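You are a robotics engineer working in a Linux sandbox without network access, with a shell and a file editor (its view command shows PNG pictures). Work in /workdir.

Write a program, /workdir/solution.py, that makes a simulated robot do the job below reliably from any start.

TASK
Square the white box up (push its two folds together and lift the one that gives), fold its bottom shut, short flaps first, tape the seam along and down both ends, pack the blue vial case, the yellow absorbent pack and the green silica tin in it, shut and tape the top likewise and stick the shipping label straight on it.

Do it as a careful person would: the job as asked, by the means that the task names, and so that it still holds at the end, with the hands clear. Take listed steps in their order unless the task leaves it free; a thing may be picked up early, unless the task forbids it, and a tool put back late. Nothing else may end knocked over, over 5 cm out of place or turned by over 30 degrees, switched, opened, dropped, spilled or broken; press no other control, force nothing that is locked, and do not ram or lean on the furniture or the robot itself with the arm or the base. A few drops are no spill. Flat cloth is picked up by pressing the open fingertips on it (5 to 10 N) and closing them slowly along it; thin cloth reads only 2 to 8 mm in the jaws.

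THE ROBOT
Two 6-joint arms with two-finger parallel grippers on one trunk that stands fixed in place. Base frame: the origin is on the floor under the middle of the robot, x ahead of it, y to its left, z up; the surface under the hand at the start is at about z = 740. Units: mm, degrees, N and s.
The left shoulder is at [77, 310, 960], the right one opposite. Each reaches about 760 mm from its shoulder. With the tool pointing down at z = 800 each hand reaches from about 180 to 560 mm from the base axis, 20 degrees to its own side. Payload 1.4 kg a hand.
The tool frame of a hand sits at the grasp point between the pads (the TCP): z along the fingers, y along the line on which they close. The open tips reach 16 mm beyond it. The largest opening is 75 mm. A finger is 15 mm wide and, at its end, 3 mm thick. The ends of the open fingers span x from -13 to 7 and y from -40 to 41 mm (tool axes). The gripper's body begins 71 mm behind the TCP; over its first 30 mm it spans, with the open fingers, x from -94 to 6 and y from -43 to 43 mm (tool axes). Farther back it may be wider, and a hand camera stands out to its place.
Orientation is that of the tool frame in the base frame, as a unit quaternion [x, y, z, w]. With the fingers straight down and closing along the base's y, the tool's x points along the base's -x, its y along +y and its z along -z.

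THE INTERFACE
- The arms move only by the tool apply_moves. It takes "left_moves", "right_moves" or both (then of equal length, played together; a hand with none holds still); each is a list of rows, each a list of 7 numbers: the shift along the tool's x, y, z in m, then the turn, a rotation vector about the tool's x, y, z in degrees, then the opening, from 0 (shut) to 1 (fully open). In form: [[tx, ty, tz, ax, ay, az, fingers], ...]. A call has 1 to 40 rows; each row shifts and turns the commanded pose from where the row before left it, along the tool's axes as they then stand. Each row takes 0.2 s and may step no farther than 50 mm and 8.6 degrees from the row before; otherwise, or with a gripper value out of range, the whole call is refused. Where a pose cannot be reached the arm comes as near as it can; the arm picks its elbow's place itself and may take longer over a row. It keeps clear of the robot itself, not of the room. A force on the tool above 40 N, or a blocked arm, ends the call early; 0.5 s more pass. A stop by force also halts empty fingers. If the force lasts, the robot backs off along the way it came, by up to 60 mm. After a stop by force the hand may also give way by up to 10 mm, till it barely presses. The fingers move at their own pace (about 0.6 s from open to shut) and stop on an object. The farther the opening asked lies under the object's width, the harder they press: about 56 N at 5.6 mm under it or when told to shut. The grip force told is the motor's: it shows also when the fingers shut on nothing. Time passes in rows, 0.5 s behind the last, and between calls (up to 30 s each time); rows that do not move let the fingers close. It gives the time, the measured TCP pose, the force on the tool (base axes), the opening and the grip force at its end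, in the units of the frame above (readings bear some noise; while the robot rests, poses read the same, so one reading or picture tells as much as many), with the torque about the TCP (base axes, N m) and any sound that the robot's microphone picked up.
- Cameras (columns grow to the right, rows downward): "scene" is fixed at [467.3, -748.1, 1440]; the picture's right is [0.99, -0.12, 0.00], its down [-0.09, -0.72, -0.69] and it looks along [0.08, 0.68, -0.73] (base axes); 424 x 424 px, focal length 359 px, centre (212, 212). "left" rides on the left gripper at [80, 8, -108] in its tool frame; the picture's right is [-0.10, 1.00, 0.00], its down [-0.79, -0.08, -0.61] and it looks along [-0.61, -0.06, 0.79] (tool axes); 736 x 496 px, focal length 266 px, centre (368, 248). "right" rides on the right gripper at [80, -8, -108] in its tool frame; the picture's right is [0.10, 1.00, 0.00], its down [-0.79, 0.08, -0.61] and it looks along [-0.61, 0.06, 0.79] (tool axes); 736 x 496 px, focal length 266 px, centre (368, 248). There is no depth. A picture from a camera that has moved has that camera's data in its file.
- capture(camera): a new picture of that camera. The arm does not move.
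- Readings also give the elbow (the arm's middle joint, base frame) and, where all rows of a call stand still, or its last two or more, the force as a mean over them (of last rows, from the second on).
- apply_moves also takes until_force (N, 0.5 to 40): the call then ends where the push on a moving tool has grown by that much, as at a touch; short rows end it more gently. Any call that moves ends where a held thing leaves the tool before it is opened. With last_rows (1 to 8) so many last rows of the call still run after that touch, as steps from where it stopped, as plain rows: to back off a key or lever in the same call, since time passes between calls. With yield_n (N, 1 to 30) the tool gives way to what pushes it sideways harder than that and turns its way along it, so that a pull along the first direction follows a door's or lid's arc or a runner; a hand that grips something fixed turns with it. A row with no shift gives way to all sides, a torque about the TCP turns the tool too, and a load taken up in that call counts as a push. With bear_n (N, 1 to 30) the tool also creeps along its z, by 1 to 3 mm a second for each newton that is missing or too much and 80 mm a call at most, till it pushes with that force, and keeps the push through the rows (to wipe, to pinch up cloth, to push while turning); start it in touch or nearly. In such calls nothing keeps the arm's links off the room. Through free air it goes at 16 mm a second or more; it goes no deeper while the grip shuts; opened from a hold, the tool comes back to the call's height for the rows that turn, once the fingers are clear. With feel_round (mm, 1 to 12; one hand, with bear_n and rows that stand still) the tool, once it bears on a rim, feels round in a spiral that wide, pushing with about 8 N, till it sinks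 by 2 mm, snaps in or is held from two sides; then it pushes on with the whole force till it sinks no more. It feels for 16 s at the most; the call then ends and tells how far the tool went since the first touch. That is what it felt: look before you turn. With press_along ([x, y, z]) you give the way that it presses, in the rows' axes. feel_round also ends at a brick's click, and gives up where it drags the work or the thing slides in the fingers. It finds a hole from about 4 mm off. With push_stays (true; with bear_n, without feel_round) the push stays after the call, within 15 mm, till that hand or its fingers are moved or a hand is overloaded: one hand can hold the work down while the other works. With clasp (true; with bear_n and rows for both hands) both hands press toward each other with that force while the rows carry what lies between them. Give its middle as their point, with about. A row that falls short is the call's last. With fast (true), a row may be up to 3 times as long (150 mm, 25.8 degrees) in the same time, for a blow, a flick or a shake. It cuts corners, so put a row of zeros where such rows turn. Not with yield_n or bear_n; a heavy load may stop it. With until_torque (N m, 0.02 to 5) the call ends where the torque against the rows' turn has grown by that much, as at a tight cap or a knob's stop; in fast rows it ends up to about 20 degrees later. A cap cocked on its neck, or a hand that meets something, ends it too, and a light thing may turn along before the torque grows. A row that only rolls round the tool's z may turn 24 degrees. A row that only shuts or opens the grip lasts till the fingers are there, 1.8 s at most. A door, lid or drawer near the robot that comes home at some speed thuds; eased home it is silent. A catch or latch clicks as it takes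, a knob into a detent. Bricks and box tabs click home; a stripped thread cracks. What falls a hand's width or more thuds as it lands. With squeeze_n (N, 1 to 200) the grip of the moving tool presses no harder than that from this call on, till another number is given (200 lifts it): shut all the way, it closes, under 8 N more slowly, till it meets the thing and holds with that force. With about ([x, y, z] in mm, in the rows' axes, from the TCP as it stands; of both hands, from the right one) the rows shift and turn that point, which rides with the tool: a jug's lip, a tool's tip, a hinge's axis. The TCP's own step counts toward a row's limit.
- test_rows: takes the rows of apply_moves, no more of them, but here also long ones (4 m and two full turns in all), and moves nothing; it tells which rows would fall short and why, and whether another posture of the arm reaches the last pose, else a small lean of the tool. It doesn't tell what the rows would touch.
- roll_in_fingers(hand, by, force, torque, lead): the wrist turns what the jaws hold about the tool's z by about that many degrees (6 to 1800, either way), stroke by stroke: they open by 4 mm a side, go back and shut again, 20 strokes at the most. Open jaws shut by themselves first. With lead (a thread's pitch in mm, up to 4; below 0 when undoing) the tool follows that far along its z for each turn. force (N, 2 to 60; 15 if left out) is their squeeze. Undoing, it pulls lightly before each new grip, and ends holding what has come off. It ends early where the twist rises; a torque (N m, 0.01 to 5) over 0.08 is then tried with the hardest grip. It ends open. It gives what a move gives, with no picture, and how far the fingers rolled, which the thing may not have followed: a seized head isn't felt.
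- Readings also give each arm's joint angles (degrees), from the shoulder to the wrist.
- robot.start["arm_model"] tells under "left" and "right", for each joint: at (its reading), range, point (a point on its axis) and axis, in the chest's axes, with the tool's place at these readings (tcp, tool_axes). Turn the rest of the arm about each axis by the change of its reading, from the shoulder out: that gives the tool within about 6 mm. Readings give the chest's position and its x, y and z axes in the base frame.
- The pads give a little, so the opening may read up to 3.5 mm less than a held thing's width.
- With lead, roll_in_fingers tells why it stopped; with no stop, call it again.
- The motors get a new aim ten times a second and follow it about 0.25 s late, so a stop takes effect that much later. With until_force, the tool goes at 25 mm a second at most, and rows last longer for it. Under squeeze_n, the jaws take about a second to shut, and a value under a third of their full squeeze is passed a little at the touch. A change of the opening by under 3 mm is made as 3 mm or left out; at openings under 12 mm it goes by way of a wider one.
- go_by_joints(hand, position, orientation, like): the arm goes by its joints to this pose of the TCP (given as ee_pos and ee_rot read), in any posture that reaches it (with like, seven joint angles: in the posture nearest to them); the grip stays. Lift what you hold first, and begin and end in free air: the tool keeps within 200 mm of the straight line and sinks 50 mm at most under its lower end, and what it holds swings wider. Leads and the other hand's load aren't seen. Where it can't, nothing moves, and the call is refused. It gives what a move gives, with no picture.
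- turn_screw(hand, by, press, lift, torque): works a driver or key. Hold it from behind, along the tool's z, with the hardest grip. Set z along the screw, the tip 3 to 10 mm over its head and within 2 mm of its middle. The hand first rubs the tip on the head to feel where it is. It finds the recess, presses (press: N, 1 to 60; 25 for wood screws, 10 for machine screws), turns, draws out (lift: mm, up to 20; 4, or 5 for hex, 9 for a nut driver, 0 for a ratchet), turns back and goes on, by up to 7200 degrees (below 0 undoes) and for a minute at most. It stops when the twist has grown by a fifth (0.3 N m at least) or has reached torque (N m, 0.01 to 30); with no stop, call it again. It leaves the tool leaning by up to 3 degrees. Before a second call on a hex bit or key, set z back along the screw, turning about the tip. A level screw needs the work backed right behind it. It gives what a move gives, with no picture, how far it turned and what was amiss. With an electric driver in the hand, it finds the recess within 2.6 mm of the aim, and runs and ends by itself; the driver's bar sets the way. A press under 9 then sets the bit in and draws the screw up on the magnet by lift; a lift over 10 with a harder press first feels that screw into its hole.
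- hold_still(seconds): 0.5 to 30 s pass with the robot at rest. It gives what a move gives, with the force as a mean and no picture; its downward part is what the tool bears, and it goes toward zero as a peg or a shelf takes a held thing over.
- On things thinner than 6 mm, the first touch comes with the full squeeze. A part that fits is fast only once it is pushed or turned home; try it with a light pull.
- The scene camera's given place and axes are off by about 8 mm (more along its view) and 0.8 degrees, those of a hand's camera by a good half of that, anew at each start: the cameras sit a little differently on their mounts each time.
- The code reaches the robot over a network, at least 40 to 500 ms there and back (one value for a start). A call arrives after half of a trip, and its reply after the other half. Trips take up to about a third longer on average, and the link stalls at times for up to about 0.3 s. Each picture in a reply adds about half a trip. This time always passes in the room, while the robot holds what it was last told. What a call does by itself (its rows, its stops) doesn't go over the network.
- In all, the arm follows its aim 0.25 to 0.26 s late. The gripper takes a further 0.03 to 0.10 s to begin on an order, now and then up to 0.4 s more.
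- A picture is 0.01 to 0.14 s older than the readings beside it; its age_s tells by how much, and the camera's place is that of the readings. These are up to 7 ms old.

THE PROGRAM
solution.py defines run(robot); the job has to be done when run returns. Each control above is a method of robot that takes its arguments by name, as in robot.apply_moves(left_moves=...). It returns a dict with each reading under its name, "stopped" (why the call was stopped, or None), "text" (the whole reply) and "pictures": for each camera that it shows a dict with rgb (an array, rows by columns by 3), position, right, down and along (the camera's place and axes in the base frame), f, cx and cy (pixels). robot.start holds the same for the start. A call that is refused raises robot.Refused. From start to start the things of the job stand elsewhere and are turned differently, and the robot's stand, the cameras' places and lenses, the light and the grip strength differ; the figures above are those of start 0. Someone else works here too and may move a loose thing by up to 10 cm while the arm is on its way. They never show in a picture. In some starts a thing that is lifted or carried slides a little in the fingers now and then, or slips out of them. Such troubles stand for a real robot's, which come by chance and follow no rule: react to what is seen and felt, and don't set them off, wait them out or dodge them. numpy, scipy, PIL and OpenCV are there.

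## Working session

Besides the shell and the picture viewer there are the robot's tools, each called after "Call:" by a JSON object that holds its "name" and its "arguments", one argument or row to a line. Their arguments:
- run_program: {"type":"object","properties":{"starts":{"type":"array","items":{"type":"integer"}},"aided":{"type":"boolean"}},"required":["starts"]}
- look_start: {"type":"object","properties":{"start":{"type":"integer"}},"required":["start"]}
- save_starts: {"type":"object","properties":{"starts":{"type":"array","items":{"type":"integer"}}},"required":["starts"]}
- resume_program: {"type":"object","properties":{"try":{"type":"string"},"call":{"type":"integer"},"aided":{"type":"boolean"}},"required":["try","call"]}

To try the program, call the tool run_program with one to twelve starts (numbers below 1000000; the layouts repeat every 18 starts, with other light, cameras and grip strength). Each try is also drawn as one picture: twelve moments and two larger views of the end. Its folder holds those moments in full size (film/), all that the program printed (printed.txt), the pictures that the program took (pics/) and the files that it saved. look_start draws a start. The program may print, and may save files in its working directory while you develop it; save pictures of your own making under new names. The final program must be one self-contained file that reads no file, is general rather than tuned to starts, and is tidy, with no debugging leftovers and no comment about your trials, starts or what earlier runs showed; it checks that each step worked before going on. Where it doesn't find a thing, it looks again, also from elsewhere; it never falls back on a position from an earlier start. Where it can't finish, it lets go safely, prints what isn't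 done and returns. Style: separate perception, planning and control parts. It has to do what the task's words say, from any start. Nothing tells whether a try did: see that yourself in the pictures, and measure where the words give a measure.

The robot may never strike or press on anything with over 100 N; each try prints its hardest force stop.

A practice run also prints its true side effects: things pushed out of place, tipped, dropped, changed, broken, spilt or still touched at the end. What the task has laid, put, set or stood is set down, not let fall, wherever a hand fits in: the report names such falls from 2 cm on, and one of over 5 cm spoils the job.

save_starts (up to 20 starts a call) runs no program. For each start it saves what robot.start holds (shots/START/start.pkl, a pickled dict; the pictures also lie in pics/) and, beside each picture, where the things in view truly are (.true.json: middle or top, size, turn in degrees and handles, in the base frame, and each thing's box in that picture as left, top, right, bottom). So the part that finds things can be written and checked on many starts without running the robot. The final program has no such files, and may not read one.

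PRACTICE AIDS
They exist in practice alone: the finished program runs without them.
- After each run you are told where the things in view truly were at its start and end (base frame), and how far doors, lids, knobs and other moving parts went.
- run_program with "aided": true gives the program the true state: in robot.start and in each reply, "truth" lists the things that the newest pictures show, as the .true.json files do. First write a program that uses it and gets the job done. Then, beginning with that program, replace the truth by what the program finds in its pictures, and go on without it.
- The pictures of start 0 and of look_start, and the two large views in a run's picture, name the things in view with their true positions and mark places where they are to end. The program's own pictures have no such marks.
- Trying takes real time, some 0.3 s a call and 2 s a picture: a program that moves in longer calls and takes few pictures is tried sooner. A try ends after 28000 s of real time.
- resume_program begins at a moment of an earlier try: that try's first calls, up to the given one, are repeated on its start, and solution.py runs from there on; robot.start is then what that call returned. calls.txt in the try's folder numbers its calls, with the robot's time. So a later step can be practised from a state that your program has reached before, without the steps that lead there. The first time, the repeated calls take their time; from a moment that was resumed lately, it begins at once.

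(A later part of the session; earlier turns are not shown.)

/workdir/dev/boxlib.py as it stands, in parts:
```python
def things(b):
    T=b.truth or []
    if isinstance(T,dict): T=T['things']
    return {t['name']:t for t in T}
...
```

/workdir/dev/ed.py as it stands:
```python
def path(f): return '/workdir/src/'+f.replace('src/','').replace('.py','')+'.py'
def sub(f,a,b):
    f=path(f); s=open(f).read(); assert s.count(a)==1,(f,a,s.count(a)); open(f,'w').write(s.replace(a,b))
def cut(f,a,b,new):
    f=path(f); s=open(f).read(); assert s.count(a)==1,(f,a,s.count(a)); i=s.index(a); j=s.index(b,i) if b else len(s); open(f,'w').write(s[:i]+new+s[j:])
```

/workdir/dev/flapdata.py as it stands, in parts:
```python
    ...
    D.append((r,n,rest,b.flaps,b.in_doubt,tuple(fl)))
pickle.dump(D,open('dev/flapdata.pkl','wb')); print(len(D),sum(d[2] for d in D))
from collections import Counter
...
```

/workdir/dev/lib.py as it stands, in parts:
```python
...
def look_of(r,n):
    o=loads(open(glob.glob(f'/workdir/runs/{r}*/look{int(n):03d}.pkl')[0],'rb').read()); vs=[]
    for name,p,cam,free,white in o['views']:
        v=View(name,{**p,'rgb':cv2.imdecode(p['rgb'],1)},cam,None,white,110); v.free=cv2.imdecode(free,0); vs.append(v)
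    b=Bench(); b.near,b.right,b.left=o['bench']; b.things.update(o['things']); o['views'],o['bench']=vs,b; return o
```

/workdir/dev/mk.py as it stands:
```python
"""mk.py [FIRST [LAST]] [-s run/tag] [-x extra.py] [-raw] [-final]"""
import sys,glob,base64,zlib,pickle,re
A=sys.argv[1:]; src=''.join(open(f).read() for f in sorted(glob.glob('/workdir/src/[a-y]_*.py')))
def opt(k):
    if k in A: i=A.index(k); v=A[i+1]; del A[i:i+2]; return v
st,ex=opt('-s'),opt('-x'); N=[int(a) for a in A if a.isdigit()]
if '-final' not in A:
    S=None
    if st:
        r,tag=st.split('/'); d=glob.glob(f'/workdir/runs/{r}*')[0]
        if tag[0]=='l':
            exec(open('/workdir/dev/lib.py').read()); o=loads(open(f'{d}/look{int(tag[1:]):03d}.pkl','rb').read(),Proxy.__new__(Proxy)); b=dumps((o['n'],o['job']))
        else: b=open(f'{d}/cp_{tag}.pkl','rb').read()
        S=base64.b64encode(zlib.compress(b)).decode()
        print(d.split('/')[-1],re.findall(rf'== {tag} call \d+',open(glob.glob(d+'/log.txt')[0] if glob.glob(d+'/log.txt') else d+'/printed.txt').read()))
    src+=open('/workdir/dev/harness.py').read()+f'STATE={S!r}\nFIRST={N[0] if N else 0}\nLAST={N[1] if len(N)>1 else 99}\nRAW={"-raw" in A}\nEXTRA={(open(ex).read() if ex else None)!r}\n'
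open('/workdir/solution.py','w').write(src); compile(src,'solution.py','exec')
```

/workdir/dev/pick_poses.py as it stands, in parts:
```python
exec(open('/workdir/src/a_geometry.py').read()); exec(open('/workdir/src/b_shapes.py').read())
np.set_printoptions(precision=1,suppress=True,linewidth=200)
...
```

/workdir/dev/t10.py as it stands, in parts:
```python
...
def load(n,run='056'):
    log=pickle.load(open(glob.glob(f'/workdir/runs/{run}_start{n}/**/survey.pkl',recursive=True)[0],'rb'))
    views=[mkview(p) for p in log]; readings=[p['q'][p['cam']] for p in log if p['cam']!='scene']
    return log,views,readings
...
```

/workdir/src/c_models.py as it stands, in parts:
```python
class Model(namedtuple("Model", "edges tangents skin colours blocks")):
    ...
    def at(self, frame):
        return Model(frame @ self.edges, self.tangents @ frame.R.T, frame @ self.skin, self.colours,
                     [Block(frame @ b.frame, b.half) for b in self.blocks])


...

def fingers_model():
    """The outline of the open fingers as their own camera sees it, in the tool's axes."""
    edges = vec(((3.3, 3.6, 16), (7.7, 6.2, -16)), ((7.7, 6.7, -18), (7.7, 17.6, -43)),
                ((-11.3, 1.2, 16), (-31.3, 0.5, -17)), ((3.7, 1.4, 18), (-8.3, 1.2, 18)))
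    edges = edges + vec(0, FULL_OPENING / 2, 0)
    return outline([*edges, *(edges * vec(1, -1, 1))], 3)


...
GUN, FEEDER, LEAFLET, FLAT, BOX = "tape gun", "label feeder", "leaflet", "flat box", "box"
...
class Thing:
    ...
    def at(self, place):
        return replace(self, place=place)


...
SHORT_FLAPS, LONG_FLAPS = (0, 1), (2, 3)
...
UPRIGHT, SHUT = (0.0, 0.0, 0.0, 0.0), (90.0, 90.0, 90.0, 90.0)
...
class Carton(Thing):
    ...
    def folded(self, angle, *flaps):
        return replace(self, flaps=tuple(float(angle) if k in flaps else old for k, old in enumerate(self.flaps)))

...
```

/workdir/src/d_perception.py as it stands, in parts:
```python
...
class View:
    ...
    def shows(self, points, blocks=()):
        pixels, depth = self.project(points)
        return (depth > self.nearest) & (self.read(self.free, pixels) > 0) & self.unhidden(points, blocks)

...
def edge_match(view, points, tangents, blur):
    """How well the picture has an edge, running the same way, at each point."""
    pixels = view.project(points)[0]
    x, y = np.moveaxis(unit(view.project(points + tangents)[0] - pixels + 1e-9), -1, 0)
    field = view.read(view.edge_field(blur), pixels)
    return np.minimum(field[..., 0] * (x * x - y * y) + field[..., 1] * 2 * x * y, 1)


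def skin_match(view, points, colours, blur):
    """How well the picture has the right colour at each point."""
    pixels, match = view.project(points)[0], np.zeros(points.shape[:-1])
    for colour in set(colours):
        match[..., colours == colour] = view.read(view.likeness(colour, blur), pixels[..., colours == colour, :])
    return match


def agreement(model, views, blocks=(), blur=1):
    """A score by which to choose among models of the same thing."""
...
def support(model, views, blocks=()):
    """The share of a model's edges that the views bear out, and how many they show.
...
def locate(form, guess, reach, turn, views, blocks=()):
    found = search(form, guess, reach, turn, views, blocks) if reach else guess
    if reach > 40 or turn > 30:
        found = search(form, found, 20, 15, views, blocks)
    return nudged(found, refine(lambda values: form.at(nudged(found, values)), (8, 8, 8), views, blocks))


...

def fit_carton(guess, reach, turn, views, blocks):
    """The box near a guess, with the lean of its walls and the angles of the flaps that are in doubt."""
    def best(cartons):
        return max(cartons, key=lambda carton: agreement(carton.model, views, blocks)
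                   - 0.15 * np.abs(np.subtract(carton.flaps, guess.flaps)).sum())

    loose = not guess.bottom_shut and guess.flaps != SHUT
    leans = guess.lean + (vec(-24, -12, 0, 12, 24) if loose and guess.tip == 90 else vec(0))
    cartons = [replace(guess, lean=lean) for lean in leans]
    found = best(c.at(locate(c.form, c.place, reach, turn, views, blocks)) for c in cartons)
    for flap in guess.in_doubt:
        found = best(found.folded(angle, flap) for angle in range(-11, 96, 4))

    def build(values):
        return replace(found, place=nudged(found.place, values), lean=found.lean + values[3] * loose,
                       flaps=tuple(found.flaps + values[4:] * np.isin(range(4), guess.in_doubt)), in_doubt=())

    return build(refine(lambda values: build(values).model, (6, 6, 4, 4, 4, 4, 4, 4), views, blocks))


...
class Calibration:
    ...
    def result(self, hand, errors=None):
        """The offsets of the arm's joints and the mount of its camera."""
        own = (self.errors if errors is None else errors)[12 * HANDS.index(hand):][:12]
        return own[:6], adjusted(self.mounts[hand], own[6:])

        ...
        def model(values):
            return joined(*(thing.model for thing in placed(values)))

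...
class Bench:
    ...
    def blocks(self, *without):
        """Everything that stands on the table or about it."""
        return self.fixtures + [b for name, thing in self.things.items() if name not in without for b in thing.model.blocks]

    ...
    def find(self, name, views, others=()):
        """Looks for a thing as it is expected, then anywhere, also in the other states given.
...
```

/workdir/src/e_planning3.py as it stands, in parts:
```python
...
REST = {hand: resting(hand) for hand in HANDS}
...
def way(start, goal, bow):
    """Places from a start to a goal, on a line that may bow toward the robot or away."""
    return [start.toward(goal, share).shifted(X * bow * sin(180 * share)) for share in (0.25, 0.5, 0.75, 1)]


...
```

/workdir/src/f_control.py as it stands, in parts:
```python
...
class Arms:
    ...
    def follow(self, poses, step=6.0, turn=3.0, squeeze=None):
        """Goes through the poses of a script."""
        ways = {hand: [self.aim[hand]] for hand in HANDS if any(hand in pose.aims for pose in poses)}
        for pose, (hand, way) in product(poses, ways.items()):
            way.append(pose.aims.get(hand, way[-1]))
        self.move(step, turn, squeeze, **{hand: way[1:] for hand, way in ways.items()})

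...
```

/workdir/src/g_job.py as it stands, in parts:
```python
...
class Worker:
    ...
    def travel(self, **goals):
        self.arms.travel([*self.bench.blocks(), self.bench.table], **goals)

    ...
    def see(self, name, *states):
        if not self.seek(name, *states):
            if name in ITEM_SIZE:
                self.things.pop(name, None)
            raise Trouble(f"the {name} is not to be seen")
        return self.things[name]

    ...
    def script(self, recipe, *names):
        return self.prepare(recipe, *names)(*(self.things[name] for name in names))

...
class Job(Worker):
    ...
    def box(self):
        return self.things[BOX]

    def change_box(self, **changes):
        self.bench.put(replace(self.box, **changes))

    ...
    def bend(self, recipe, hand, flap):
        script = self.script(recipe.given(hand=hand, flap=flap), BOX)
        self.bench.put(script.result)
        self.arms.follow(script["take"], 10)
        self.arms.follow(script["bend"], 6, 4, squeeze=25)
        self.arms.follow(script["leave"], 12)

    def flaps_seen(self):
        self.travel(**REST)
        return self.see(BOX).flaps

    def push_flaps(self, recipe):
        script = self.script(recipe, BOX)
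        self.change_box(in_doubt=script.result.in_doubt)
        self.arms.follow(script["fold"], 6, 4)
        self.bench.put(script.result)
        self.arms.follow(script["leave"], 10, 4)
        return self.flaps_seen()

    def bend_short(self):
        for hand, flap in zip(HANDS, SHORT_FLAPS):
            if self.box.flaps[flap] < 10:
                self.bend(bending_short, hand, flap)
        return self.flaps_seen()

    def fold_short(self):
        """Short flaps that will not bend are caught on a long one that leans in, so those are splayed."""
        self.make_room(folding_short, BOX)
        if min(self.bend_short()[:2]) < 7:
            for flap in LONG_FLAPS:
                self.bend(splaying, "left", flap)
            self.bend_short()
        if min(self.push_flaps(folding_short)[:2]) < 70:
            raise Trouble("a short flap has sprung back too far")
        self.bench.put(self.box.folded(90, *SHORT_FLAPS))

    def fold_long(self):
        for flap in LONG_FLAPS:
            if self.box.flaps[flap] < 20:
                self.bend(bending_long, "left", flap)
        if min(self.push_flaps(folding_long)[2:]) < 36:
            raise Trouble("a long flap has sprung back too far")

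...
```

View /workdir/v/a.png

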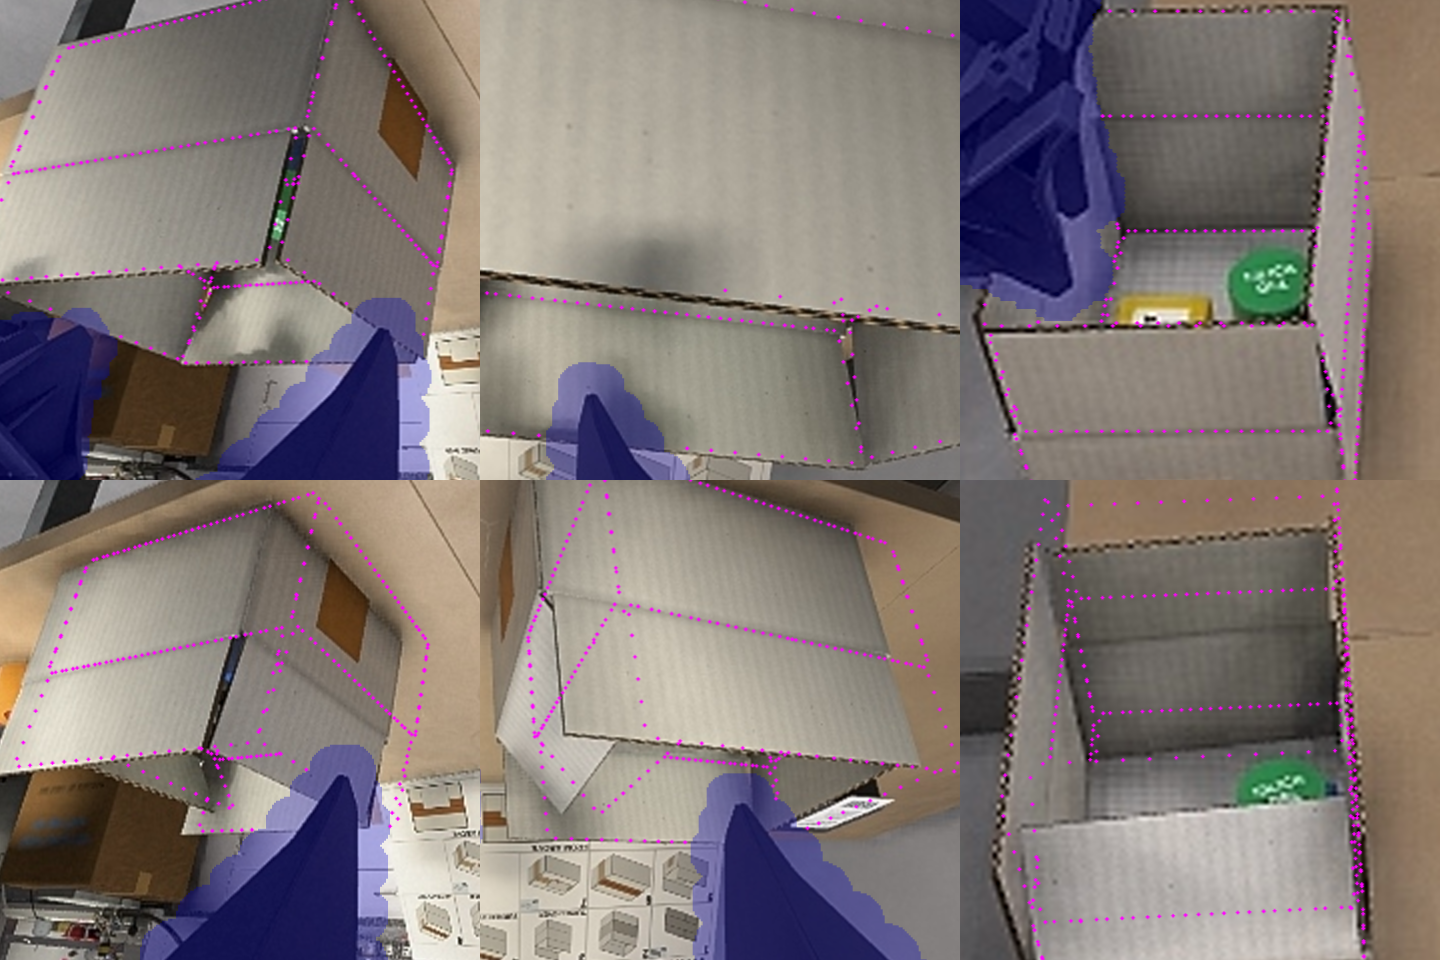

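```bash
cd /workdir && export OMP_NUM_THREADS=1 && cat > dev/flapcurves.py <<'E'
import sys; sys.path.insert(0,'dev'); from lib import *
D=pickle.load(open('dev/flapdata.pkl','rb')); part=int(sys.argv[1]); out=[]
A=list(range(-11,96,4))
for d in D[part::2]:
    r,n,rest,bel,doubt,t=d
    o=look_of(r,n); b=replace(o['things'][BOX],flaps=t); bl=o['bench'].blocks(BOX); V=o['views']
    c=[b.at(locate(b.form,b.place,re,tu,V,bl)) for re,tu in ((0,0),(20,8),(105,25))]
    b=max(c,key=lambda x:support(x.model,V,bl)[0]); sup=support(b.model,V,bl)[0]
    for k in (range(4) if rest else doubt):
        rows=[]
        for a in A:
            m=b.folded(a,k).model; B=[*m.blocks,*bl]; row=np.zeros(7)
            for v in V:
                e,s=v.shows(m.edges,B),v.shows(m.skin,B)
                sk=skin_match(v,m.skin[s],m.colours[s],1)
                e1=edge_match(v,m.edges[e],m.tangents[e],1)
                row+=[e1.sum(),edge_match(v,m.edges[e],m.tangents[e],2).sum(),e.sum(),np.clip(sk,0,.2).sum(),np.minimum(sk,0).sum(),s.sum(),np.maximum(e1,0).sum()]
            rows.append(row)
        out.append((r,n,rest,k,k in doubt,bel[k],t,sup,np.array(rows)))
pickle.dump(out,open(f'dev/flapcurves{part}.pkl','wb'))
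E
time (python dev/flapcurves.py 0 & python dev/flapcurves.py 1; wait)
cat > dev/t.py <<'E'
import pickle,numpy as np
C=sum((pickle.load(open(f'dev/flapcurves{p}.pkl','rb')) for p in (0,1)),[]); A=np.arange(-11,96,4)
print(len(C), sorted((round(c[7],2),c[0],c[1]) for c in C if c[3]==0)[:8])
def ev(name,f):
    for pr in (0,0.05,0.15):
        s=''
        for rest in (True,False):
          for short in (True,False):
            cs=[c for c in C if c[2]==rest and (c[3]<2)==short]
            e=np.array([A[np.argmax(f(c[8].T)-pr*abs(A-c[5]))]-c[6][c[3]] for c in cs])
            w=np.array([A[np.argmax(f(c[8].T)-pr*abs(A-(85 if c[6][c[3]]<45 else 0)))]-c[6][c[3]] for c in cs])
            s+=f' | {"rest" if rest else "near"} {"S" if short else "L"} n{len(cs)} >8:{(abs(e)>8).sum():3d} >20:{(abs(e)>20).sum():3d} wrong>20:{(abs(w)>20).sum():3d}'
        print(f'{name:14s}{pr:4.2f}',s)
ev('now',lambda r:r[0]-.2*r[2]+r[3]+r[4])
for c in (0.1,0.2,0.3,0.4):
    ev(f'nobonus {c}',lambda r:r[0]-c*r[2]+r[4])
ev('blur2',lambda r:r[1]-.3*r[2]+r[4])
ev('pos',lambda r:r[6]-.3*r[2]+r[4])
E
python dev/t.py
```

```text
439 [(np.float64(0.82), '100_start2', '120'), (np.float64(0.82), '101_start25', '130'), (np.float64(0.82), '101_start31', '118'), (np.float64(0.84), '100_start6', '130'), (np.float64(0.85), '100_start2', '104'), (np.float64(0.85), '100_start4', '388'), (np.float64(0.85), '101_start28', '401'), (np.float64(0.85), '101_start31', '472')]
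now           0.00  | rest S n158 >8:  3 >20:  2 wrong>20:  2 | rest L n158 >8: 19 >20: 14 wrong>20: 14 | near S n61 >8:  4 >20:  1 wrong>20:  1 | near L n62 >8: 13 >20: 12 wrong>20: 12
now           0.05  | rest S n158 >8:  3 >20:  3 wrong>20:  5 | rest L n158 >8: 13 >20:  8 wrong>20: 21 | near S n61 >8:  2 >20:  0 wrong>20:  3 | near L n62 >8: 11 >20: 10 wrong>20: 17
now           0.15  | rest S n158 >8: 12 >20: 11 wrong>20: 33 | rest L n158 >8:  8 >20:  4 wrong>20: 37 | near S n61 >8:  0 >20:  0 wrong>20: 17 | near L n62 >8:  9 >20:  8 wrong>20: 25
nobonus 0.1   0.00  | rest S n158 >8:  1 >20:  1 wrong>20:  1 | rest L n158 >8:  6 >20:  2 wrong>20:  2 | near S n61 >8:  3 >20:  0 wrong>20:  0 | near L n62 >8:  8 >20:  6 wrong>20:  6
nobonus 0.1   0.05  | rest S n158 >8:  3 >20:  3 wrong>20:  3 | rest L n158 >8:  5 >20:  1 wrong>20:  3 | near S n61 >8:  2 >20:  0 wrong>20:  0 | near L n62 >8:  7 >20:  5 wrong>20:  8
nobonus 0.1   0.15  | rest S n158 >8:  6 >20:  6 wrong>20: 33 | rest L n158 >8:  5 >20:  1 wrong>20:  6 | near S n61 >8:  0 >20:  0 wrong>20: 10 | near L n62 >8:  7 >20:  5 wrong>20: 13
nobonus 0.2   0.00  | rest S n158 >8:  2 >20:  2 wrong>20:  2 | rest L n158 >8:  6 >20:  2 wrong>20:  2 | near S n61 >8:  2 >20:  0 wrong>20:  0 | near L n62 >8: 10 >20:  8 wrong>20:  8
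nobonus 0.2   0.05  | rest S n158 >8:  3 >20:  3 wrong>20:  3 | rest L n158 >8:  5 >20:  1 wrong>20:  2 | near S n61 >8:  1 >20:  0 wrong>20:  0 | near L n62 >8:  9 >20:  7 wrong>20: 12
nobonus 0.2   0.15  | rest S n158 >8:  7 >20:  7 wrong>20: 27 | rest L n158 >8:  7 >20:  3 wrong>20:  9 | near S n61 >8:  0 >20:  0 wrong>20:  7 | near L n62 >8:  8 >20:  6 wrong>20: 19
nobonus 0.3   0.00  | rest S n158 >8:  3 >20:  3 wrong>20:  3 | rest L n158 >8: 11 >20:  6 wrong>20:  6 | near S n61 >8:  2 >20:  0 wrong>20:  0 | near L n62 >8: 21 >20: 19 wrong>20: 19
nobonus 0.3   0.05  | rest S n158 >8:  4 >20:  4 wrong>20:  7 | rest L n158 >8: 10 >20:  5 wrong>20:  7 | near S n61 >8:  1 >20:  0 wrong>20:  0 | near L n62 >8: 16 >20: 15 wrong>20: 25
nobonus 0.3   0.15  | rest S n158 >8:  8 >20:  8 wrong>20: 30 | rest L n158 >8: 13 >20:  9 wrong>20: 29 | near S n61 >8:  0 >20:  0 wrong>20:  9 | near L n62 >8: 11 >20: 10 wrong>20: 28
nobonus 0.4   0.00  | rest S n158 >8:  5 >20:  5 wrong>20:  5 | rest L n158 >8: 26 >20: 21 wrong>20: 21 | near S n61 >8:  2 >20:  0 wrong>20:  0 | near L n62 >8: 28 >20: 27 wrong>20: 27
nobonus 0.4   0.05  | rest S n158 >8:  6 >20:  6 wrong>20: 18 | rest L n158 >8: 23 >20: 18 wrong>20: 32 | near S n61 >8:  1 >20:  0 wrong>20:  2 | near L n62 >8: 27 >20: 26 wrong>20: 28
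nobonus 0.4   0.15  | rest S n158 >8: 13 >20: 11 wrong>20: 49 | rest L n158 >8: 17 >20: 12 wrong>20: 49 | near S n61 >8:  0 >20:  0 wrong>20: 11 | near L n62 >8: 19 >20: 18 wrong>20: 32
blur2         0.00  | rest S n158 >8:  0 >20:  0 wrong>20:  0 | rest L n158 >8:  4 >20:  0 wrong>20:  0 | near S n61 >8:  2 >20:  0 wrong>20:  0 | near L n62 >8: 11 >20:  8 wrong>20:  8
blur2         0.05  | rest S n158 >8:  1 >20:  1 wrong>20:  2 | rest L n158 >8:  4 >20:  0 wrong>20:  0 | near S n61 >8:  1 >20:  0 wrong>20:  0 | near L n62 >8: 10 >20:  7 wrong>20: 11
blur2         0.15  | rest S n158 >8:  5 >20:  5 wrong>20: 11 | rest L n158 >8:  5 >20:  2 wrong>20:  7 | near S n61 >8:  1 >20:  0 wrong>20:  4 | near L n62 >8:  8 >20:  6 wrong>20: 20
pos           0.00  | rest S n158 >8:  3 >20:  3 wrong>20:  3 | rest L n158 >8: 10 >20:  5 wrong>20:  5 | near S n61 >8:  3 >20:  0 wrong>20:  0 | near L n62 >8: 19 >20: 18 wrong>20: 18
pos           0.05  | rest S n158 >8:  5 >20:  4 wrong>20:  7 | rest L n158 >8:  9 >20:  5 wrong>20:  7 | near S n61 >8:  1 >20:  0 wrong>20:  1 | near L n62 >8: 15 >20: 14 wrong>20: 21
pos           0.15  | rest S n158 >8: 13 >20: 12 wrong>20: 48 | rest L n158 >8: 14 >20: 10 wrong>20: 31 | near S n61 >8:  0 >20:  0 wrong>20: 15 | near L n62 >8: 10 >20:  9 wrong>20: 27
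real	2m55.383s
user	5m42.637s
sys	0m3.120s
```

```bash
cd /workdir && export OMP_NUM_THREADS=1 && sed -i '/^ev(.now/,$d; /^for c in/,$d' dev/t.py && sed -i 's/(0,0.05,0.15)/(0,0.02,0.05)/' dev/t.py && cat >> dev/t.py <<'E'
for c in (0.0,0.1,0.2):
    ev(f'blur2 {c}',lambda r:r[1]-c*r[2]+r[4])
ev(f'blur2 .2 bonus',lambda r:r[1]-.2*r[2]+r[4]+r[3])
ev(f'blur2 .1 noskin',lambda r:r[1]-.1*r[2])
ev(f'blur2 .2 noskin',lambda r:r[1]-.2*r[2])
f=lambda r:r[1]-.2*r[2]+r[4]
for c in C:
    a=A[np.argmax(f(c[8].T)-.02*abs(A-c[5]))]
    if abs(a-c[6][c[3]])>8: print(c[:5],round(c[5]),np.round(c[6]),a)
E
python dev/t.py; grep -n "agreement(" src/*.py; sed -n '/^def bending/,/^def folding_long/p' src/e_planning3.py
```

```text
439 [(np.float64(0.82), '100_start2', '120'), (np.float64(0.82), '101_start25', '130'), (np.float64(0.82), '101_start31', '118'), (np.float64(0.84), '100_start6', '130'), (np.float64(0.85), '100_start2', '104'), (np.float64(0.85), '100_start4', '388'), (np.float64(0.85), '101_start28', '401'), (np.float64(0.85), '101_start31', '472')]
blur2 0.0     0.00  | rest S n158 >8:  5 >20:  5 wrong>20:  5 | rest L n158 >8:  4 >20:  1 wrong>20:  1 | near S n61 >8:  7 >20:  4 wrong>20:  4 | near L n62 >8:  9 >20:  6 wrong>20:  6
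blur2 0.0     0.02  | rest S n158 >8:  4 >20:  4 wrong>20:  5 | rest L n158 >8:  4 >20:  1 wrong>20:  1 | near S n61 >8:  5 >20:  2 wrong>20:  8 | near L n62 >8:  9 >20:  6 wrong>20:  6
blur2 0.0     0.05  | rest S n158 >8:  3 >20:  3 wrong>20:  7 | rest L n158 >8:  4 >20:  1 wrong>20:  1 | near S n61 >8:  3 >20:  1 wrong>20: 10 | near L n62 >8:  9 >20:  6 wrong>20:  7
blur2 0.1     0.00  | rest S n158 >8:  1 >20:  1 wrong>20:  1 | rest L n158 >8:  4 >20:  1 wrong>20:  1 | near S n61 >8:  3 >20:  0 wrong>20:  0 | near L n62 >8:  8 >20:  5 wrong>20:  5
blur2 0.1     0.02  | rest S n158 >8:  1 >20:  1 wrong>20:  3 | rest L n158 >8:  4 >20:  1 wrong>20:  1 | near S n61 >8:  3 >20:  0 wrong>20:  2 | near L n62 >8:  8 >20:  5 wrong>20:  5
blur2 0.1     0.05  | rest S n158 >8:  1 >20:  1 wrong>20:  5 | rest L n158 >8:  4 >20:  1 wrong>20:  1 | near S n61 >8:  2 >20:  0 wrong>20:  2 | near L n62 >8:  7 >20:  4 wrong>20:  6
blur2 0.2     0.00  | rest S n158 >8:  1 >20:  1 wrong>20:  1 | rest L n158 >8:  4 >20:  0 wrong>20:  0 | near S n61 >8:  2 >20:  0 wrong>20:  0 | near L n62 >8: 12 >20:  8 wrong>20:  8
blur2 0.2     0.02  | rest S n158 >8:  1 >20:  1 wrong>20:  1 | rest L n158 >8:  3 >20:  0 wrong>20:  1 | near S n61 >8:  1 >20:  0 wrong>20:  0 | near L n62 >8: 11 >20:  7 wrong>20:  8
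blur2 0.2     0.05  | rest S n158 >8:  0 >20:  0 wrong>20:  1 | rest L n158 >8:  3 >20:  0 wrong>20:  1 | near S n61 >8:  1 >20:  0 wrong>20:  0 | near L n62 >8: 10 >20:  6 wrong>20:  9
blur2 .2 bonus0.00  | rest S n158 >8:  1 >20:  1 wrong>20:  1 | rest L n158 >8:  8 >20:  5 wrong>20:  5 | near S n61 >8:  1 >20:  0 wrong>20:  0 | near L n62 >8: 15 >20: 12 wrong>20: 12
blur2 .2 bonus0.02  | rest S n158 >8:  1 >20:  1 wrong>20:  1 | rest L n158 >8:  6 >20:  3 wrong>20:  7 | near S n61 >8:  1 >20:  0 wrong>20:  0 | near L n62 >8: 13 >20: 10 wrong>20: 13
blur2 .2 bonus0.05  | rest S n158 >8:  1 >20:  1 wrong>20:  3 | rest L n158 >8:  4 >20:  1 wrong>20: 10 | near S n61 >8:  1 >20:  0 wrong>20:  1 | near L n62 >8: 10 >20:  7 wrong>20: 14
blur2 .1 noskin0.00  | rest S n158 >8:  2 >20:  2 wrong>20:  2 | rest L n158 >8:  1 >20:  0 wrong>20:  0 | near S n61 >8:  3 >20:  0 wrong>20:  0 | near L n62 >8:  5 >20:  3 wrong>20:  3
blur2 .1 noskin0.02  | rest S n158 >8:  2 >20:  2 wrong>20:  5 | rest L n158 >8:  0 >20:  0 wrong>20:  0 | near S n61 >8:  3 >20:  0 wrong>20:  2 | near L n62 >8:  5 >20:  3 wrong>20:  3
blur2 .1 noskin0.05  | rest S n158 >8:  1 >20:  1 wrong>20:  7 | rest L n158 >8:  0 >20:  0 wrong>20:  0 | near S n61 >8:  2 >20:  0 wrong>20:  2 | near L n62 >8:  4 >20:  2 wrong>20:  4
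blur2 .2 noskin0.00  | rest S n158 >8:  1 >20:  1 wrong>20:  1 | rest L n158 >8:  1 >20:  0 wrong>20:  0 | near S n61 >8:  2 >20:  0 wrong>20:  0 | near L n62 >8:  7 >20:  5 wrong>20:  5
blur2 .2 noskin0.02  | rest S n158 >8:  1 >20:  1 wrong>20:  1 | rest L n158 >8:  1 >20:  0 wrong>20:  0 | near S n61 >8:  1 >20:  0 wrong>20:  0 | near L n62 >8:  5 >20:  3 wrong>20:  5
blur2 .2 noskin0.05  | rest S n158 >8:  0 >20:  0 wrong>20:  2 | rest L n158 >8:  1 >20:  0 wrong>20:  0 | near S n61 >8:  1 >20:  0 wrong>20:  0 | near L n62 >8:  4 >20:  2 wrong>20:  7
('100_start0', '431', True, 3, False) 0 [82. 85. -0.  1.] -11
('100_start2', '446', False, 3, True) 32 [86. 89. 32. 34.] 53
('100_start3', '191', True, 1, False) 90 [88. 88. 47. 46.] -11
('100_start4', '396', False, 1, True) 18 [16. 16.  1.  0.] 25
('100_start4', '427', False, 2, True) 31 [86. 88. 33. -1.] 41
('101_start25', '372', True, 2, False) 0 [2. 1. 1. 0.] -7
('101_start28', '161', False, 3, True) 32 [85. 86. 32. 25.] 57
('101_start29', '193', False, 3, True) 30 [86. 86. 31. 32.] 65
('101_start29', '462', False, 3, True) 31 [86. 86. 34. 33.] 61
('101_start31', '194', False, 3, True) 32 [88. 88. 32. 35.] 57
('102_start28', '456', True, 3, False) -8 [-2. 17. -1.  2.] -7
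('100_start0', '158', False, 2, True) 33 [87. 84. 32. -1.] 65
('100_start6', '179', False, 3, True) 30 [87. 87. 32. 32.] 61
('101_start25', '179', False, 3, True) 32 [86. 86. 32. 34.] 61
('102_start28', '444', False, 3, True) -8 [-2.  1. -1.  2.] -7
('102_start28', '503', False, 3, True) 32 [ 7. 37. -1.  2.] -7
src/d_perception.py:161:def agreement(model, views, blocks=(), blur=1):
src/d_perception.py:283:        return max(cartons, key=lambda carton: agreement(carton.model, views, blocks)
src/d_perception.py:303:    best = max(shifted, key=lambda shift: agreement(shifted[shift], views, blocks, 2))
def bending(carton, hand, flap, angle, along, pitch, deep, flipped, outward=0.0):
    """A hand pinches a flap and turns it about its hinge. Pushed instead, the light box would slide or shear."""
    toward = TOWARD[flap]
    pointing = vec(-toward * sin(pitch), 0, -cos(pitch))
    grasp = Frame((toward * along, 0, FLAP - deep), axes(pointing, (1 - 2 * flipped) * toward * np.cross(pointing, Y)))
    script, start, end = Script(), carton.flaps[flap], KEPT * angle

    def add(name, angle, grip, back=0, **other):
        box = carton.folded(angle, flap)
        script.add(name, box.model if back else box.without(flap), False,
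                   **{hand: Aim((box.hinge(flap, angle) @ grasp).backed(back), grip)}, **other)

    add("ready", start, 0.6, 70, **{OTHER[hand]: resting(OTHER[hand], outward)})
    add("take", start, 0.6)
    for step in (*np.linspace(start, angle, 5), (angle + end) / 2, end):
        add("bend", step, 0.0)
    add("bend", end, 0.5)
    add("leave", end, 0.5, 70)
    script.result = carton.expected(end, flap)
    return script


bending_short = recipe(FOLDING_STATION, angle=(36, 42, 50), along=(-45, -10, 25), pitch=(22, 40, 55), deep=(16, 20, 26),
                       flipped=[False])(bending)
bending_long = recipe(angle=(72, 82, 84), along=(78, 88, 92), pitch=(30, 55, 75), deep=(16, 20, 28),
                      outward=(0, 25, 50), flipped=[False, True])(bending)
splaying = recipe(FOLDING_STATION, angle=[-18], along=(0, 60, 92), pitch=(0, 30, 70), deep=(16, 20, 28),
                  outward=(0, 25, 50), flipped=[False, True])(bending)


def on_flap(carton, flap, R, along, angle, force=0, out=HALF_CARD, radius=57):
    """A fingertip on the outside of a flap, with the tool's axes given in those of the box."""
    hinge = replace(carton, lean=0.0).hinge(flap, angle)
    return touch(hinge, (TOWARD[flap] * along, out, radius), hinge.R.T @ carton.frame.R @ R, -Y, force)


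@recipe(station=FOLDING_STATION, forward=(2, 8, 16), near=(-25, -8, 20))
def folding_short(carton, forward, near):
    """Each short flap, already bent, is pushed deep into the box, so that it springs back to about level."""
    def add(name, hands, angle, tilt=32, **how):
        script.add(name, carton.without(*SHORT_FLAPS), **{hand: on_flap(
            carton, HANDS.index(hand), axes((-SIDE[hand] * tan(tilt), -tan(forward), -1), SIDE[hand] * X),
            near, angle, **how) for hand in hands})

    script = Script()
    add("ready", HANDS, 0, out=28, radius=105)
    add("fold", HANDS, 0, out=15)
    for angle, force in ((20, 0), (45, 3), (70, 4), (100, 4), (130, 4)):
        add("fold", HANDS, angle, force=force)
    for hand, (angle, tilt) in product(HANDS, ((145, 20), (160, 8), (170, 7), (160, 8), (145, 20), (130, 35))):
        add("fold", [hand], angle, tilt, force=2)
    for angle, radius in ((100, 57), (60, 57), (30, 110)):
        add("leave", HANDS, angle, radius=radius)
    script.result = carton.expected(85, *SHORT_FLAPS)
    return script


@recipe(right_along=(-40, -15, 40), right_slant=(-0.1, 0.3, 0.9), right_tilt=(15, 30, 50),
        left_along=(-10, 15, 50), left_slant=(0, 0.15, 0.6), left_tilt=(35, 52, 68))
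def folding_long(carton, right_along, right_slant, right_tilt, left_along, left_slant, left_tilt):
```

```bash
cd /workdir && export OMP_NUM_THREADS=1 && cat > dev/t.py <<'E'
from ed import *
cut('d_perception.py','def fit_carton(','    def build(values):\n        return replace(found','''def fit_carton(guess, reach, turn, views, blocks):
    """The box near a guess, with the lean of its walls and the angles of the flaps that are in doubt."""
    loose = not guess.bottom_shut and guess.flaps != SHUT
    cartons = [replace(guess, lean=guess.lean + lean) for lean in (-24, -12, 0, 12, 24)
               if not lean or loose and guess.tip == 90]
    if guess.in_doubt and reach:
        cartons.append(guess.folded(0, *guess.in_doubt))
    found = max((c.at(locate(c.form, c.place, reach, turn, views, blocks)) for c in cartons),
                key=lambda c: agreement(c.model, views, blocks))
    for flap in guess.in_doubt:
        found = max((found.folded(angle, flap) for angle in range(-11, 96, 4)),
                    key=lambda c: agreement(edges_of(c.model), views, blocks, 2)
                    - 0.05 * abs(c.flaps[flap] - guess.flaps[flap]))

''')
sub('b_shapes.py','''def fingers_model():''','''def edges_of(model):
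    return model._replace(skin=model.skin[:0], colours=model.colours[:0])


def fingers_model():''')
sub('g_job.py','''    def flaps_seen(self):
        self.travel(**REST)
        return self.see(BOX).flaps
''','''    def least_folded(self, flaps):
        """The smallest angle by which some flaps are seen to be folded in, once the hands are out of the way."""
        self.change_box(in_doubt=flaps)
        self.travel(**REST)
        self.see(BOX)
        return min(self.box.flaps[flap] for flap in flaps)
''')
sub('g_job.py','''        self.arms.follow(script["leave"], 10, 4)
        return self.flaps_seen()''','''        self.arms.follow(script["leave"], 10, 4)
        return self.least_folded(script.result.in_doubt)''')
sub('g_job.py','''                self.bend(bending_short, hand, flap)
        return self.flaps_seen()''','''                self.bend(bending_short, hand, flap)
        return self.least_folded(SHORT_FLAPS)''')
sub('g_job.py','min(self.bend_short()[:2]) < 7','self.bend_short() < 7')
sub('g_job.py','min(self.push_flaps(folding_short)[:2]) < 70','self.push_flaps(folding_short) < 70')
sub('g_job.py','min(self.push_flaps(folding_long)[2:]) < 36','self.push_flaps(folding_long) < 36')
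E
PYTHONPATH=dev python dev/t.py && sed -n '/^def fit_carton/,/^def fit_across/p' src/d_perception.py && grep -n "result" src/e_planning3.py | head -30 && cat > dev/t.py <<'E'
import sys; sys.path.insert(0,'dev'); from lib import *
D=pickle.load(open('dev/flapdata.pkl','rb'))
for d in D:
    if d[0].endswith('start28') and d[4]:
        o=look_of(d[0],d[1]); t0=time.time(); ok=o['bench'].find(BOX,o['views']); b=o['bench'].things[BOX]
        print(d[0],d[1],d[2],np.round(d[3]),d[4],np.round(d[5]),'->',ok,np.round(b.flaps),round(support(b.model,o['views'],o['bench'].blocks(BOX))[0],2),round(time.time()-t0,1))
E
python dev/t.py
```

```text
Traceback (most recent call last):
  File "/workdir/dev/t.py", line 17, in <module>
    sub('b_shapes.py','''def fingers_model():''','''def edges_of(model):
    ~~~^^^^^^^^^^^^^^^^^^^^^^^^^^^^^^^^^^^^^^^^^^^^^^^^^^^^^^^^^^^^^^^^^
  File "/workdir/dev/ed.py", line 3, in sub
    f=path(f); s=open(f).read(); assert s.count(a)==1,(f,a,s.count(a)); open(f,'w').write(s.replace(a,b))
                                        ^^^^^^^^^^^^^
AssertionError: ('/workdir/src/b_shapes.py', 'def fingers_model():', 0)
Traceback (most recent call last):
  File "/workdir/dev/t.py", line 17, in <module>
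    sub('b_shapes.py','''def fingers_model():''','''def edges_of(model):
    ~~~^^^^^^^^^^^^^^^^^^^^^^^^^^^^^^^^^^^^^^^^^^^^^^^^^^^^^^^^^^^^^^^^^
  File "/workdir/dev/ed.py", line 3, in sub
    f=path(f); s=open(f).read(); assert s.count(a)==1,(f,a,s.count(a)); open(f,'w').write(s.replace(a,b))
                                        ^^^^^^^^^^^^^
AssertionError: ('/workdir/src/b_shapes.py', 'def fingers_model():', 0)
```

```bash
cd /workdir && export OMP_NUM_THREADS=1 && sed -i "s/sub('b_shapes.py'/sub('c_models.py'/" dev/t.py && PYTHONPATH=dev python dev/t.py && sed -n '/^def fit_carton/,/^def fit_across/p' src/d_perception.py && grep -n "expected" src/e_planning3.py; cat > dev/t2.py <<'E'
import sys; sys.path.insert(0,'dev'); from lib import *
D=pickle.load(open('dev/flapdata.pkl','rb'))
for d in D:
    if d[0].endswith('start28') and d[4]:
        o=look_of(d[0],d[1]); t0=time.time(); ok=o['bench'].find(BOX,o['views']); b=o['bench'].things[BOX]
        print(d[0],d[1],d[2],np.round(d[3]),d[4],np.round(d[5]),'->',ok,np.round(b.flaps),round(support(b.model,o['views'],o['bench'].blocks(BOX))[0],2),round(time.time()-t0,1))
E
python dev/t2.py
```

```text
def fit_carton(guess, reach, turn, views, blocks):
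    """The box near a guess, with the lean of its walls and the angles of the flaps that are in doubt."""
    loose = not guess.bottom_shut and guess.flaps != SHUT
    cartons = [replace(guess, lean=guess.lean + lean) for lean in (-24, -12, 0, 12, 24)
               if not lean or loose and guess.tip == 90]
    if guess.in_doubt and reach:
        cartons.append(guess.folded(0, *guess.in_doubt))
    found = max((c.at(locate(c.form, c.place, reach, turn, views, blocks)) for c in cartons),
                key=lambda c: agreement(c.model, views, blocks))
    for flap in guess.in_doubt:
        found = max((found.folded(angle, flap) for angle in range(-11, 96, 4)),
                    key=lambda c: agreement(edges_of(c.model), views, blocks, 2)
                    - 0.05 * abs(c.flaps[flap] - guess.flaps[flap]))

    def build(values):
        return replace(found, place=nudged(found.place, values), lean=found.lean + values[3] * loose,
                       flaps=tuple(found.flaps + values[4:] * np.isin(range(4), guess.in_doubt)), in_doubt=())

    return build(refine(lambda values: build(values).model, (6, 6, 4, 4, 4, 4, 4, 4), views, blocks))


def fit_across(model, direction, views, blocks):
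199:    script.result = carton.expected(end, flap)
234:    script.result = carton.expected(85, *SHORT_FLAPS)
256:    script.result = carton.expected(46, *LONG_FLAPS)
101_start28 096 False [18.  0.  0.  0.] (0,) [16.  1.  0.  1.] -> True [13.  0.  0.  0.] 0.88 1.3
101_start28 104 False [13. 18.  0.  0.] (1,) [16. 16.  0.  0.] -> True [13. 17.  0.  0.] 0.88 1.2
101_start28 112 True [85. 85.  0.  0.] (0, 1) [85. 88. -2. -1.] -> True [84. 85.  0.  0.] 0.9 1.8
101_start28 153 False [90. 90. 33.  0.] (2,) [86. 86. 33. -1.] -> True [90. 90. 32.  0.] 0.82 1.3
101_start28 161 False [90. 90. 32. 32.] (3,) [85. 86. 32. 25.] -> True [90. 90. 32. 24.] 0.83 1.3
101_start28 168 True [90. 90. 46. 46.] (2, 3) [87. 87. 48. 47.] -> True [90. 90. 44. 45.] 0.91 1.8
101_start28 401 False [18.  0.  0.  0.] (0,) [-0.  1.  1.  7.] -> True [-1.  0.  0.  0.] 0.84 1.3
101_start28 413 False [-0. 18.  0.  0.] (1,) [-0.  1.  1.  7.] -> True [-0.  1.  0.  0.] 0.84 1.3
101_start28 431 True [85. 85.  0.  0.] (0, 1) [2. 2. 1. 7.] -> True [-1.  4.  0.  0.] 0.87 1.9
101_start28 443 False [91. 18.  0.  0.] (1,) [ 1. -0.  1.  7.] -> True [91.  2.  0.  0.] 0.73 3.0
101_start28 461 True [85. 85.  0.  0.] (0, 1) [2. 1. 1. 7.] -> True [1. 0. 0. 0.] 0.89 1.8
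101_start28 473 False [18.  0.  0.  0.] (0,) [1. 1. 1. 7.] -> True [-0.  0.  0.  0.] 0.86 1.3
101_start28 485 False [-3. 18.  0.  0.] (1,) [ 1. -1.  1.  7.] -> True [-3.  1.  0.  0.] 0.83 1.3
101_start28 514 True [85. 85.  0.  0.] (0, 1) [1. 1. 1. 7.] -> True [1. 4. 0. 0.] 0.88 1.7
101_start28 532 True [85. 85.  0.  0.] (0, 1) [2. 1. 1. 7.] -> True [2. 1. 0. 0.] 0.86 1.8
101_start28 544 False [91. 18.  0.  0.] (1,) [1. 0. 1. 7.] -> True [91.  3.  0.  0.] 0.72 3.1
102_start28 401 False [18.  0.  0.  0.] (0,) [-0.  1.  1.  7.] -> True [-1.  0.  0.  0.] 0.82 1.3
102_start28 413 True [56. 18.  0.  0.] (1,) [-0.  1.  1.  7.] -> True [56.  4.  0.  0.] 0.85 1.3
102_start28 425 False [56.  4. -8.  0.] (2,) [-0.  1. -1.  7.] -> True [56.  4.  0.  0.] 0.86 1.3
102_start28 444 False [56.  4.  0. -8.] (3,) [-2.  1. -1.  2.] -> True [56.  4.  0.  1.] 0.82 1.3
102_start28 456 True [56. 18.  0. -8.] (1,) [-2. 17. -1.  2.] -> True [56. 16.  0. -8.] 0.88 1.4
102_start28 468 True [85. 85.  0. -8.] (0, 1) [ 7. 37. -1.  2.] -> True [ 5. 40.  0. -8.] 0.89 3.0
102_start28 491 False [90. 90. 32. -8.] (2,) [ 7. 37. -1.  2.] -> True [90. 90. -1. -8.] 0.67 3.1
102_start28 503 False [90. 90. -1. 32.] (3,) [ 7. 37. -1.  2.] -> True [90. 90. -1. -8.] 0.76 3.1
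102_start28 521 True [90. 90. -1. 87.] (2, 3) [ 7. 37.  1.  2.] -> True [90. 90.  0.  0.] 0.78 4.1
102_start28 563 False [90. 90. 32. 91.] (2,) [ 7. 37.  1.  2.] -> True [90. 90.  3. 91.] 0.81 1.2
102_start28 581 True [90. 90.  3. 91.] (2, 3) [ 7. 37.  1.  2.] -> True [90. 90.  0.  0.] 0.78 3.6
102_start28 593 False [90. 90. 31. 94.] (2,) [ 7. 37.  1.  2.] -> True [90. 90.  2. 94.] 0.83 1.2
102_start28 611 True [90. 90.  2. 94.] (2, 3) [ 7. 37.  1.  2.] -> True [90. 90. -0.  1.] 0.79 1.8
102_start28 642 False [90. 90. 32. 94.] (2,) [ 7. 37. -1.  2.] -> True [90. 90.  1. 94.] 0.82 1.3
102_start28 660 True [90. 90.  1. 94.] (2, 3) [ 7. 37.  1.  2.] -> True [90. 90.  0.  0.] 0.79 1.8
102_start28 691 False [90. 90. 30. 94.] (2,) [ 7. 37. -0.  2.] -> True [90. 90.  2. 94.] 0.81 1.3
```

```bash
cd /workdir && export OMP_NUM_THREADS=1 && python dev/mk.py 9 11 -s 101_start28/9
```

```text
101_start28 ['== 9 call 389']
```

Call:
{"name": "resume_program", "arguments": {
  "try": "101_start28",
  "call": 389,
  "aided": true
}}

```text
start 28: the program ran to its end; ended at 1405 s after 182 calls; force stops 0; side effects: none; picture: runs/103_start28/film.png
truly, at the start (base frame, mm): blue vial case middle [511.0, 359.0, 759.0], turned 153.0 degrees; white box inside top [504.0, 69.0, 818.0], turned -111.0 degrees; yellow absorbent pack middle [439.0, 251.0, 755.0], turned 165.0 degrees; green silica tin middle [420.0, -279.0, 758.0], turned -77.0 degrees; shipping label middle [726.0, 295.0, 815.0], turned -93.0 degrees; white box right bottom flap middle [401.0, -90.0, 744.0], turned to -0.0 degrees (shut 90.0, open 0.0); white box back bottom flap middle [410.0, -56.0, 751.0], turned to 0.0 degrees (shut 90.0, open 0.0); white box right wall middle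 [481.0, -120.0, 744.0], turned to 2.0 degrees (shut 90.0, open 0.0); white box back wall middle [493.0, -87.0, 751.0], turned to 178.0 degrees (shut 90.0, open 0.0); white box left bottom flap middle [478.0, 116.0, 748.0], turned to 0.0 degrees (shut 90.0, open 0.0); white box front bottom flap middle [462.0, 84.0, 742.0], turned to 0.0 degrees (shut 90.0, open 0.0); white box right top flap middle [560.0, -150.0, 744.0], turned to -0.0 degrees (shut 90.0, open 0.0); white box back top flap middle [576.0, -118.0, 751.0], turned to 0.0 degrees (shut 90.0, open 0.0); white box left wall middle [558.0, 86.0, 748.0], turned to 2.0 degrees (shut 90.0, open 0.0); white box front top flap middle [629.0, 22.0, 742.0], turned to 0.0 degrees (shut 90.0, open 0.0); white box left top flap middle [638.0, 56.0, 748.0], turned to 0.0 degrees (shut 90.0, open 0.0)
truly, at the end (base frame, mm): white box middle [553.0, -133.0, 792.0], turned -48.0 degrees; shipping label middle [726.0, 295.0, 815.0], turned -93.0 degrees; red tape gun middle [496.0, -467.0, 769.0], turned 60.0 degrees; white box right wall middle [571.0, -269.0, 792.0], turned to 88.5 degrees (shut 90.0, open 0.0); white box back wall middle [441.0, -238.0, 792.0], turned to 91.5 degrees (shut 90.0, open 0.0); white box right top flap middle [545.0, -241.0, 839.0], turned to 90.1 degrees (shut 90.0, open 0.0); white box back top flap middle [469.0, -213.0, 843.0], turned to 90.3 degrees (shut 90.0, open 0.0); white box front top flap middle [524.0, -158.0, 843.0], turned to 90.3 degrees (shut 90.0, open 0.0); white box left wall middle [422.0, -102.0, 792.0], turned to 88.5 degrees (shut 90.0, open 0.0); white box left top flap middle [448.0, -130.0, 839.0], turned to 90.0 degrees (shut 90.0, open 0.0)
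truly, parts that move: white box right bottom flap turns from 90 (shut) to 0 (open) degrees: -0 at the start, -0 to 89.8 on the way, 89.7 at the end; white box back bottom flap turns from 90 (shut) to 0 (open) degrees: 0 at the start, 0 to 90.1 on the way, 90 at the end; white box right wall turns from 90 (shut) to 0 (open) degrees: 2 at the start, 2 to 88.5 on the way, 88.5 at the end; white box back wall turns from 90 (shut) to 0 (open) degrees: 178 at the start, 91.5 to 178 on the way, 91.5 at the end; white box left bottom flap turns from 90 (shut) to 0 (open) degrees: 0 at the start, 0 to 89.8 on the way, 89.7 at the end; white box front bottom flap turns from 90 (shut) to 0 (open) degrees: 0 at the start, 0 to 90.1 on the way, 90 at the end; white box right top flap turns from 90 (shut) to 0 (open) degrees: -0 at the start, -0.3 to 136.7 on the way, 90.1 at the end; white box back top flap turns from 90 (shut) to 0 (open) degrees: 0 at the start, -1.1 to 90.3 on the way, 90.3 at the end
[571] END cpu 50
```

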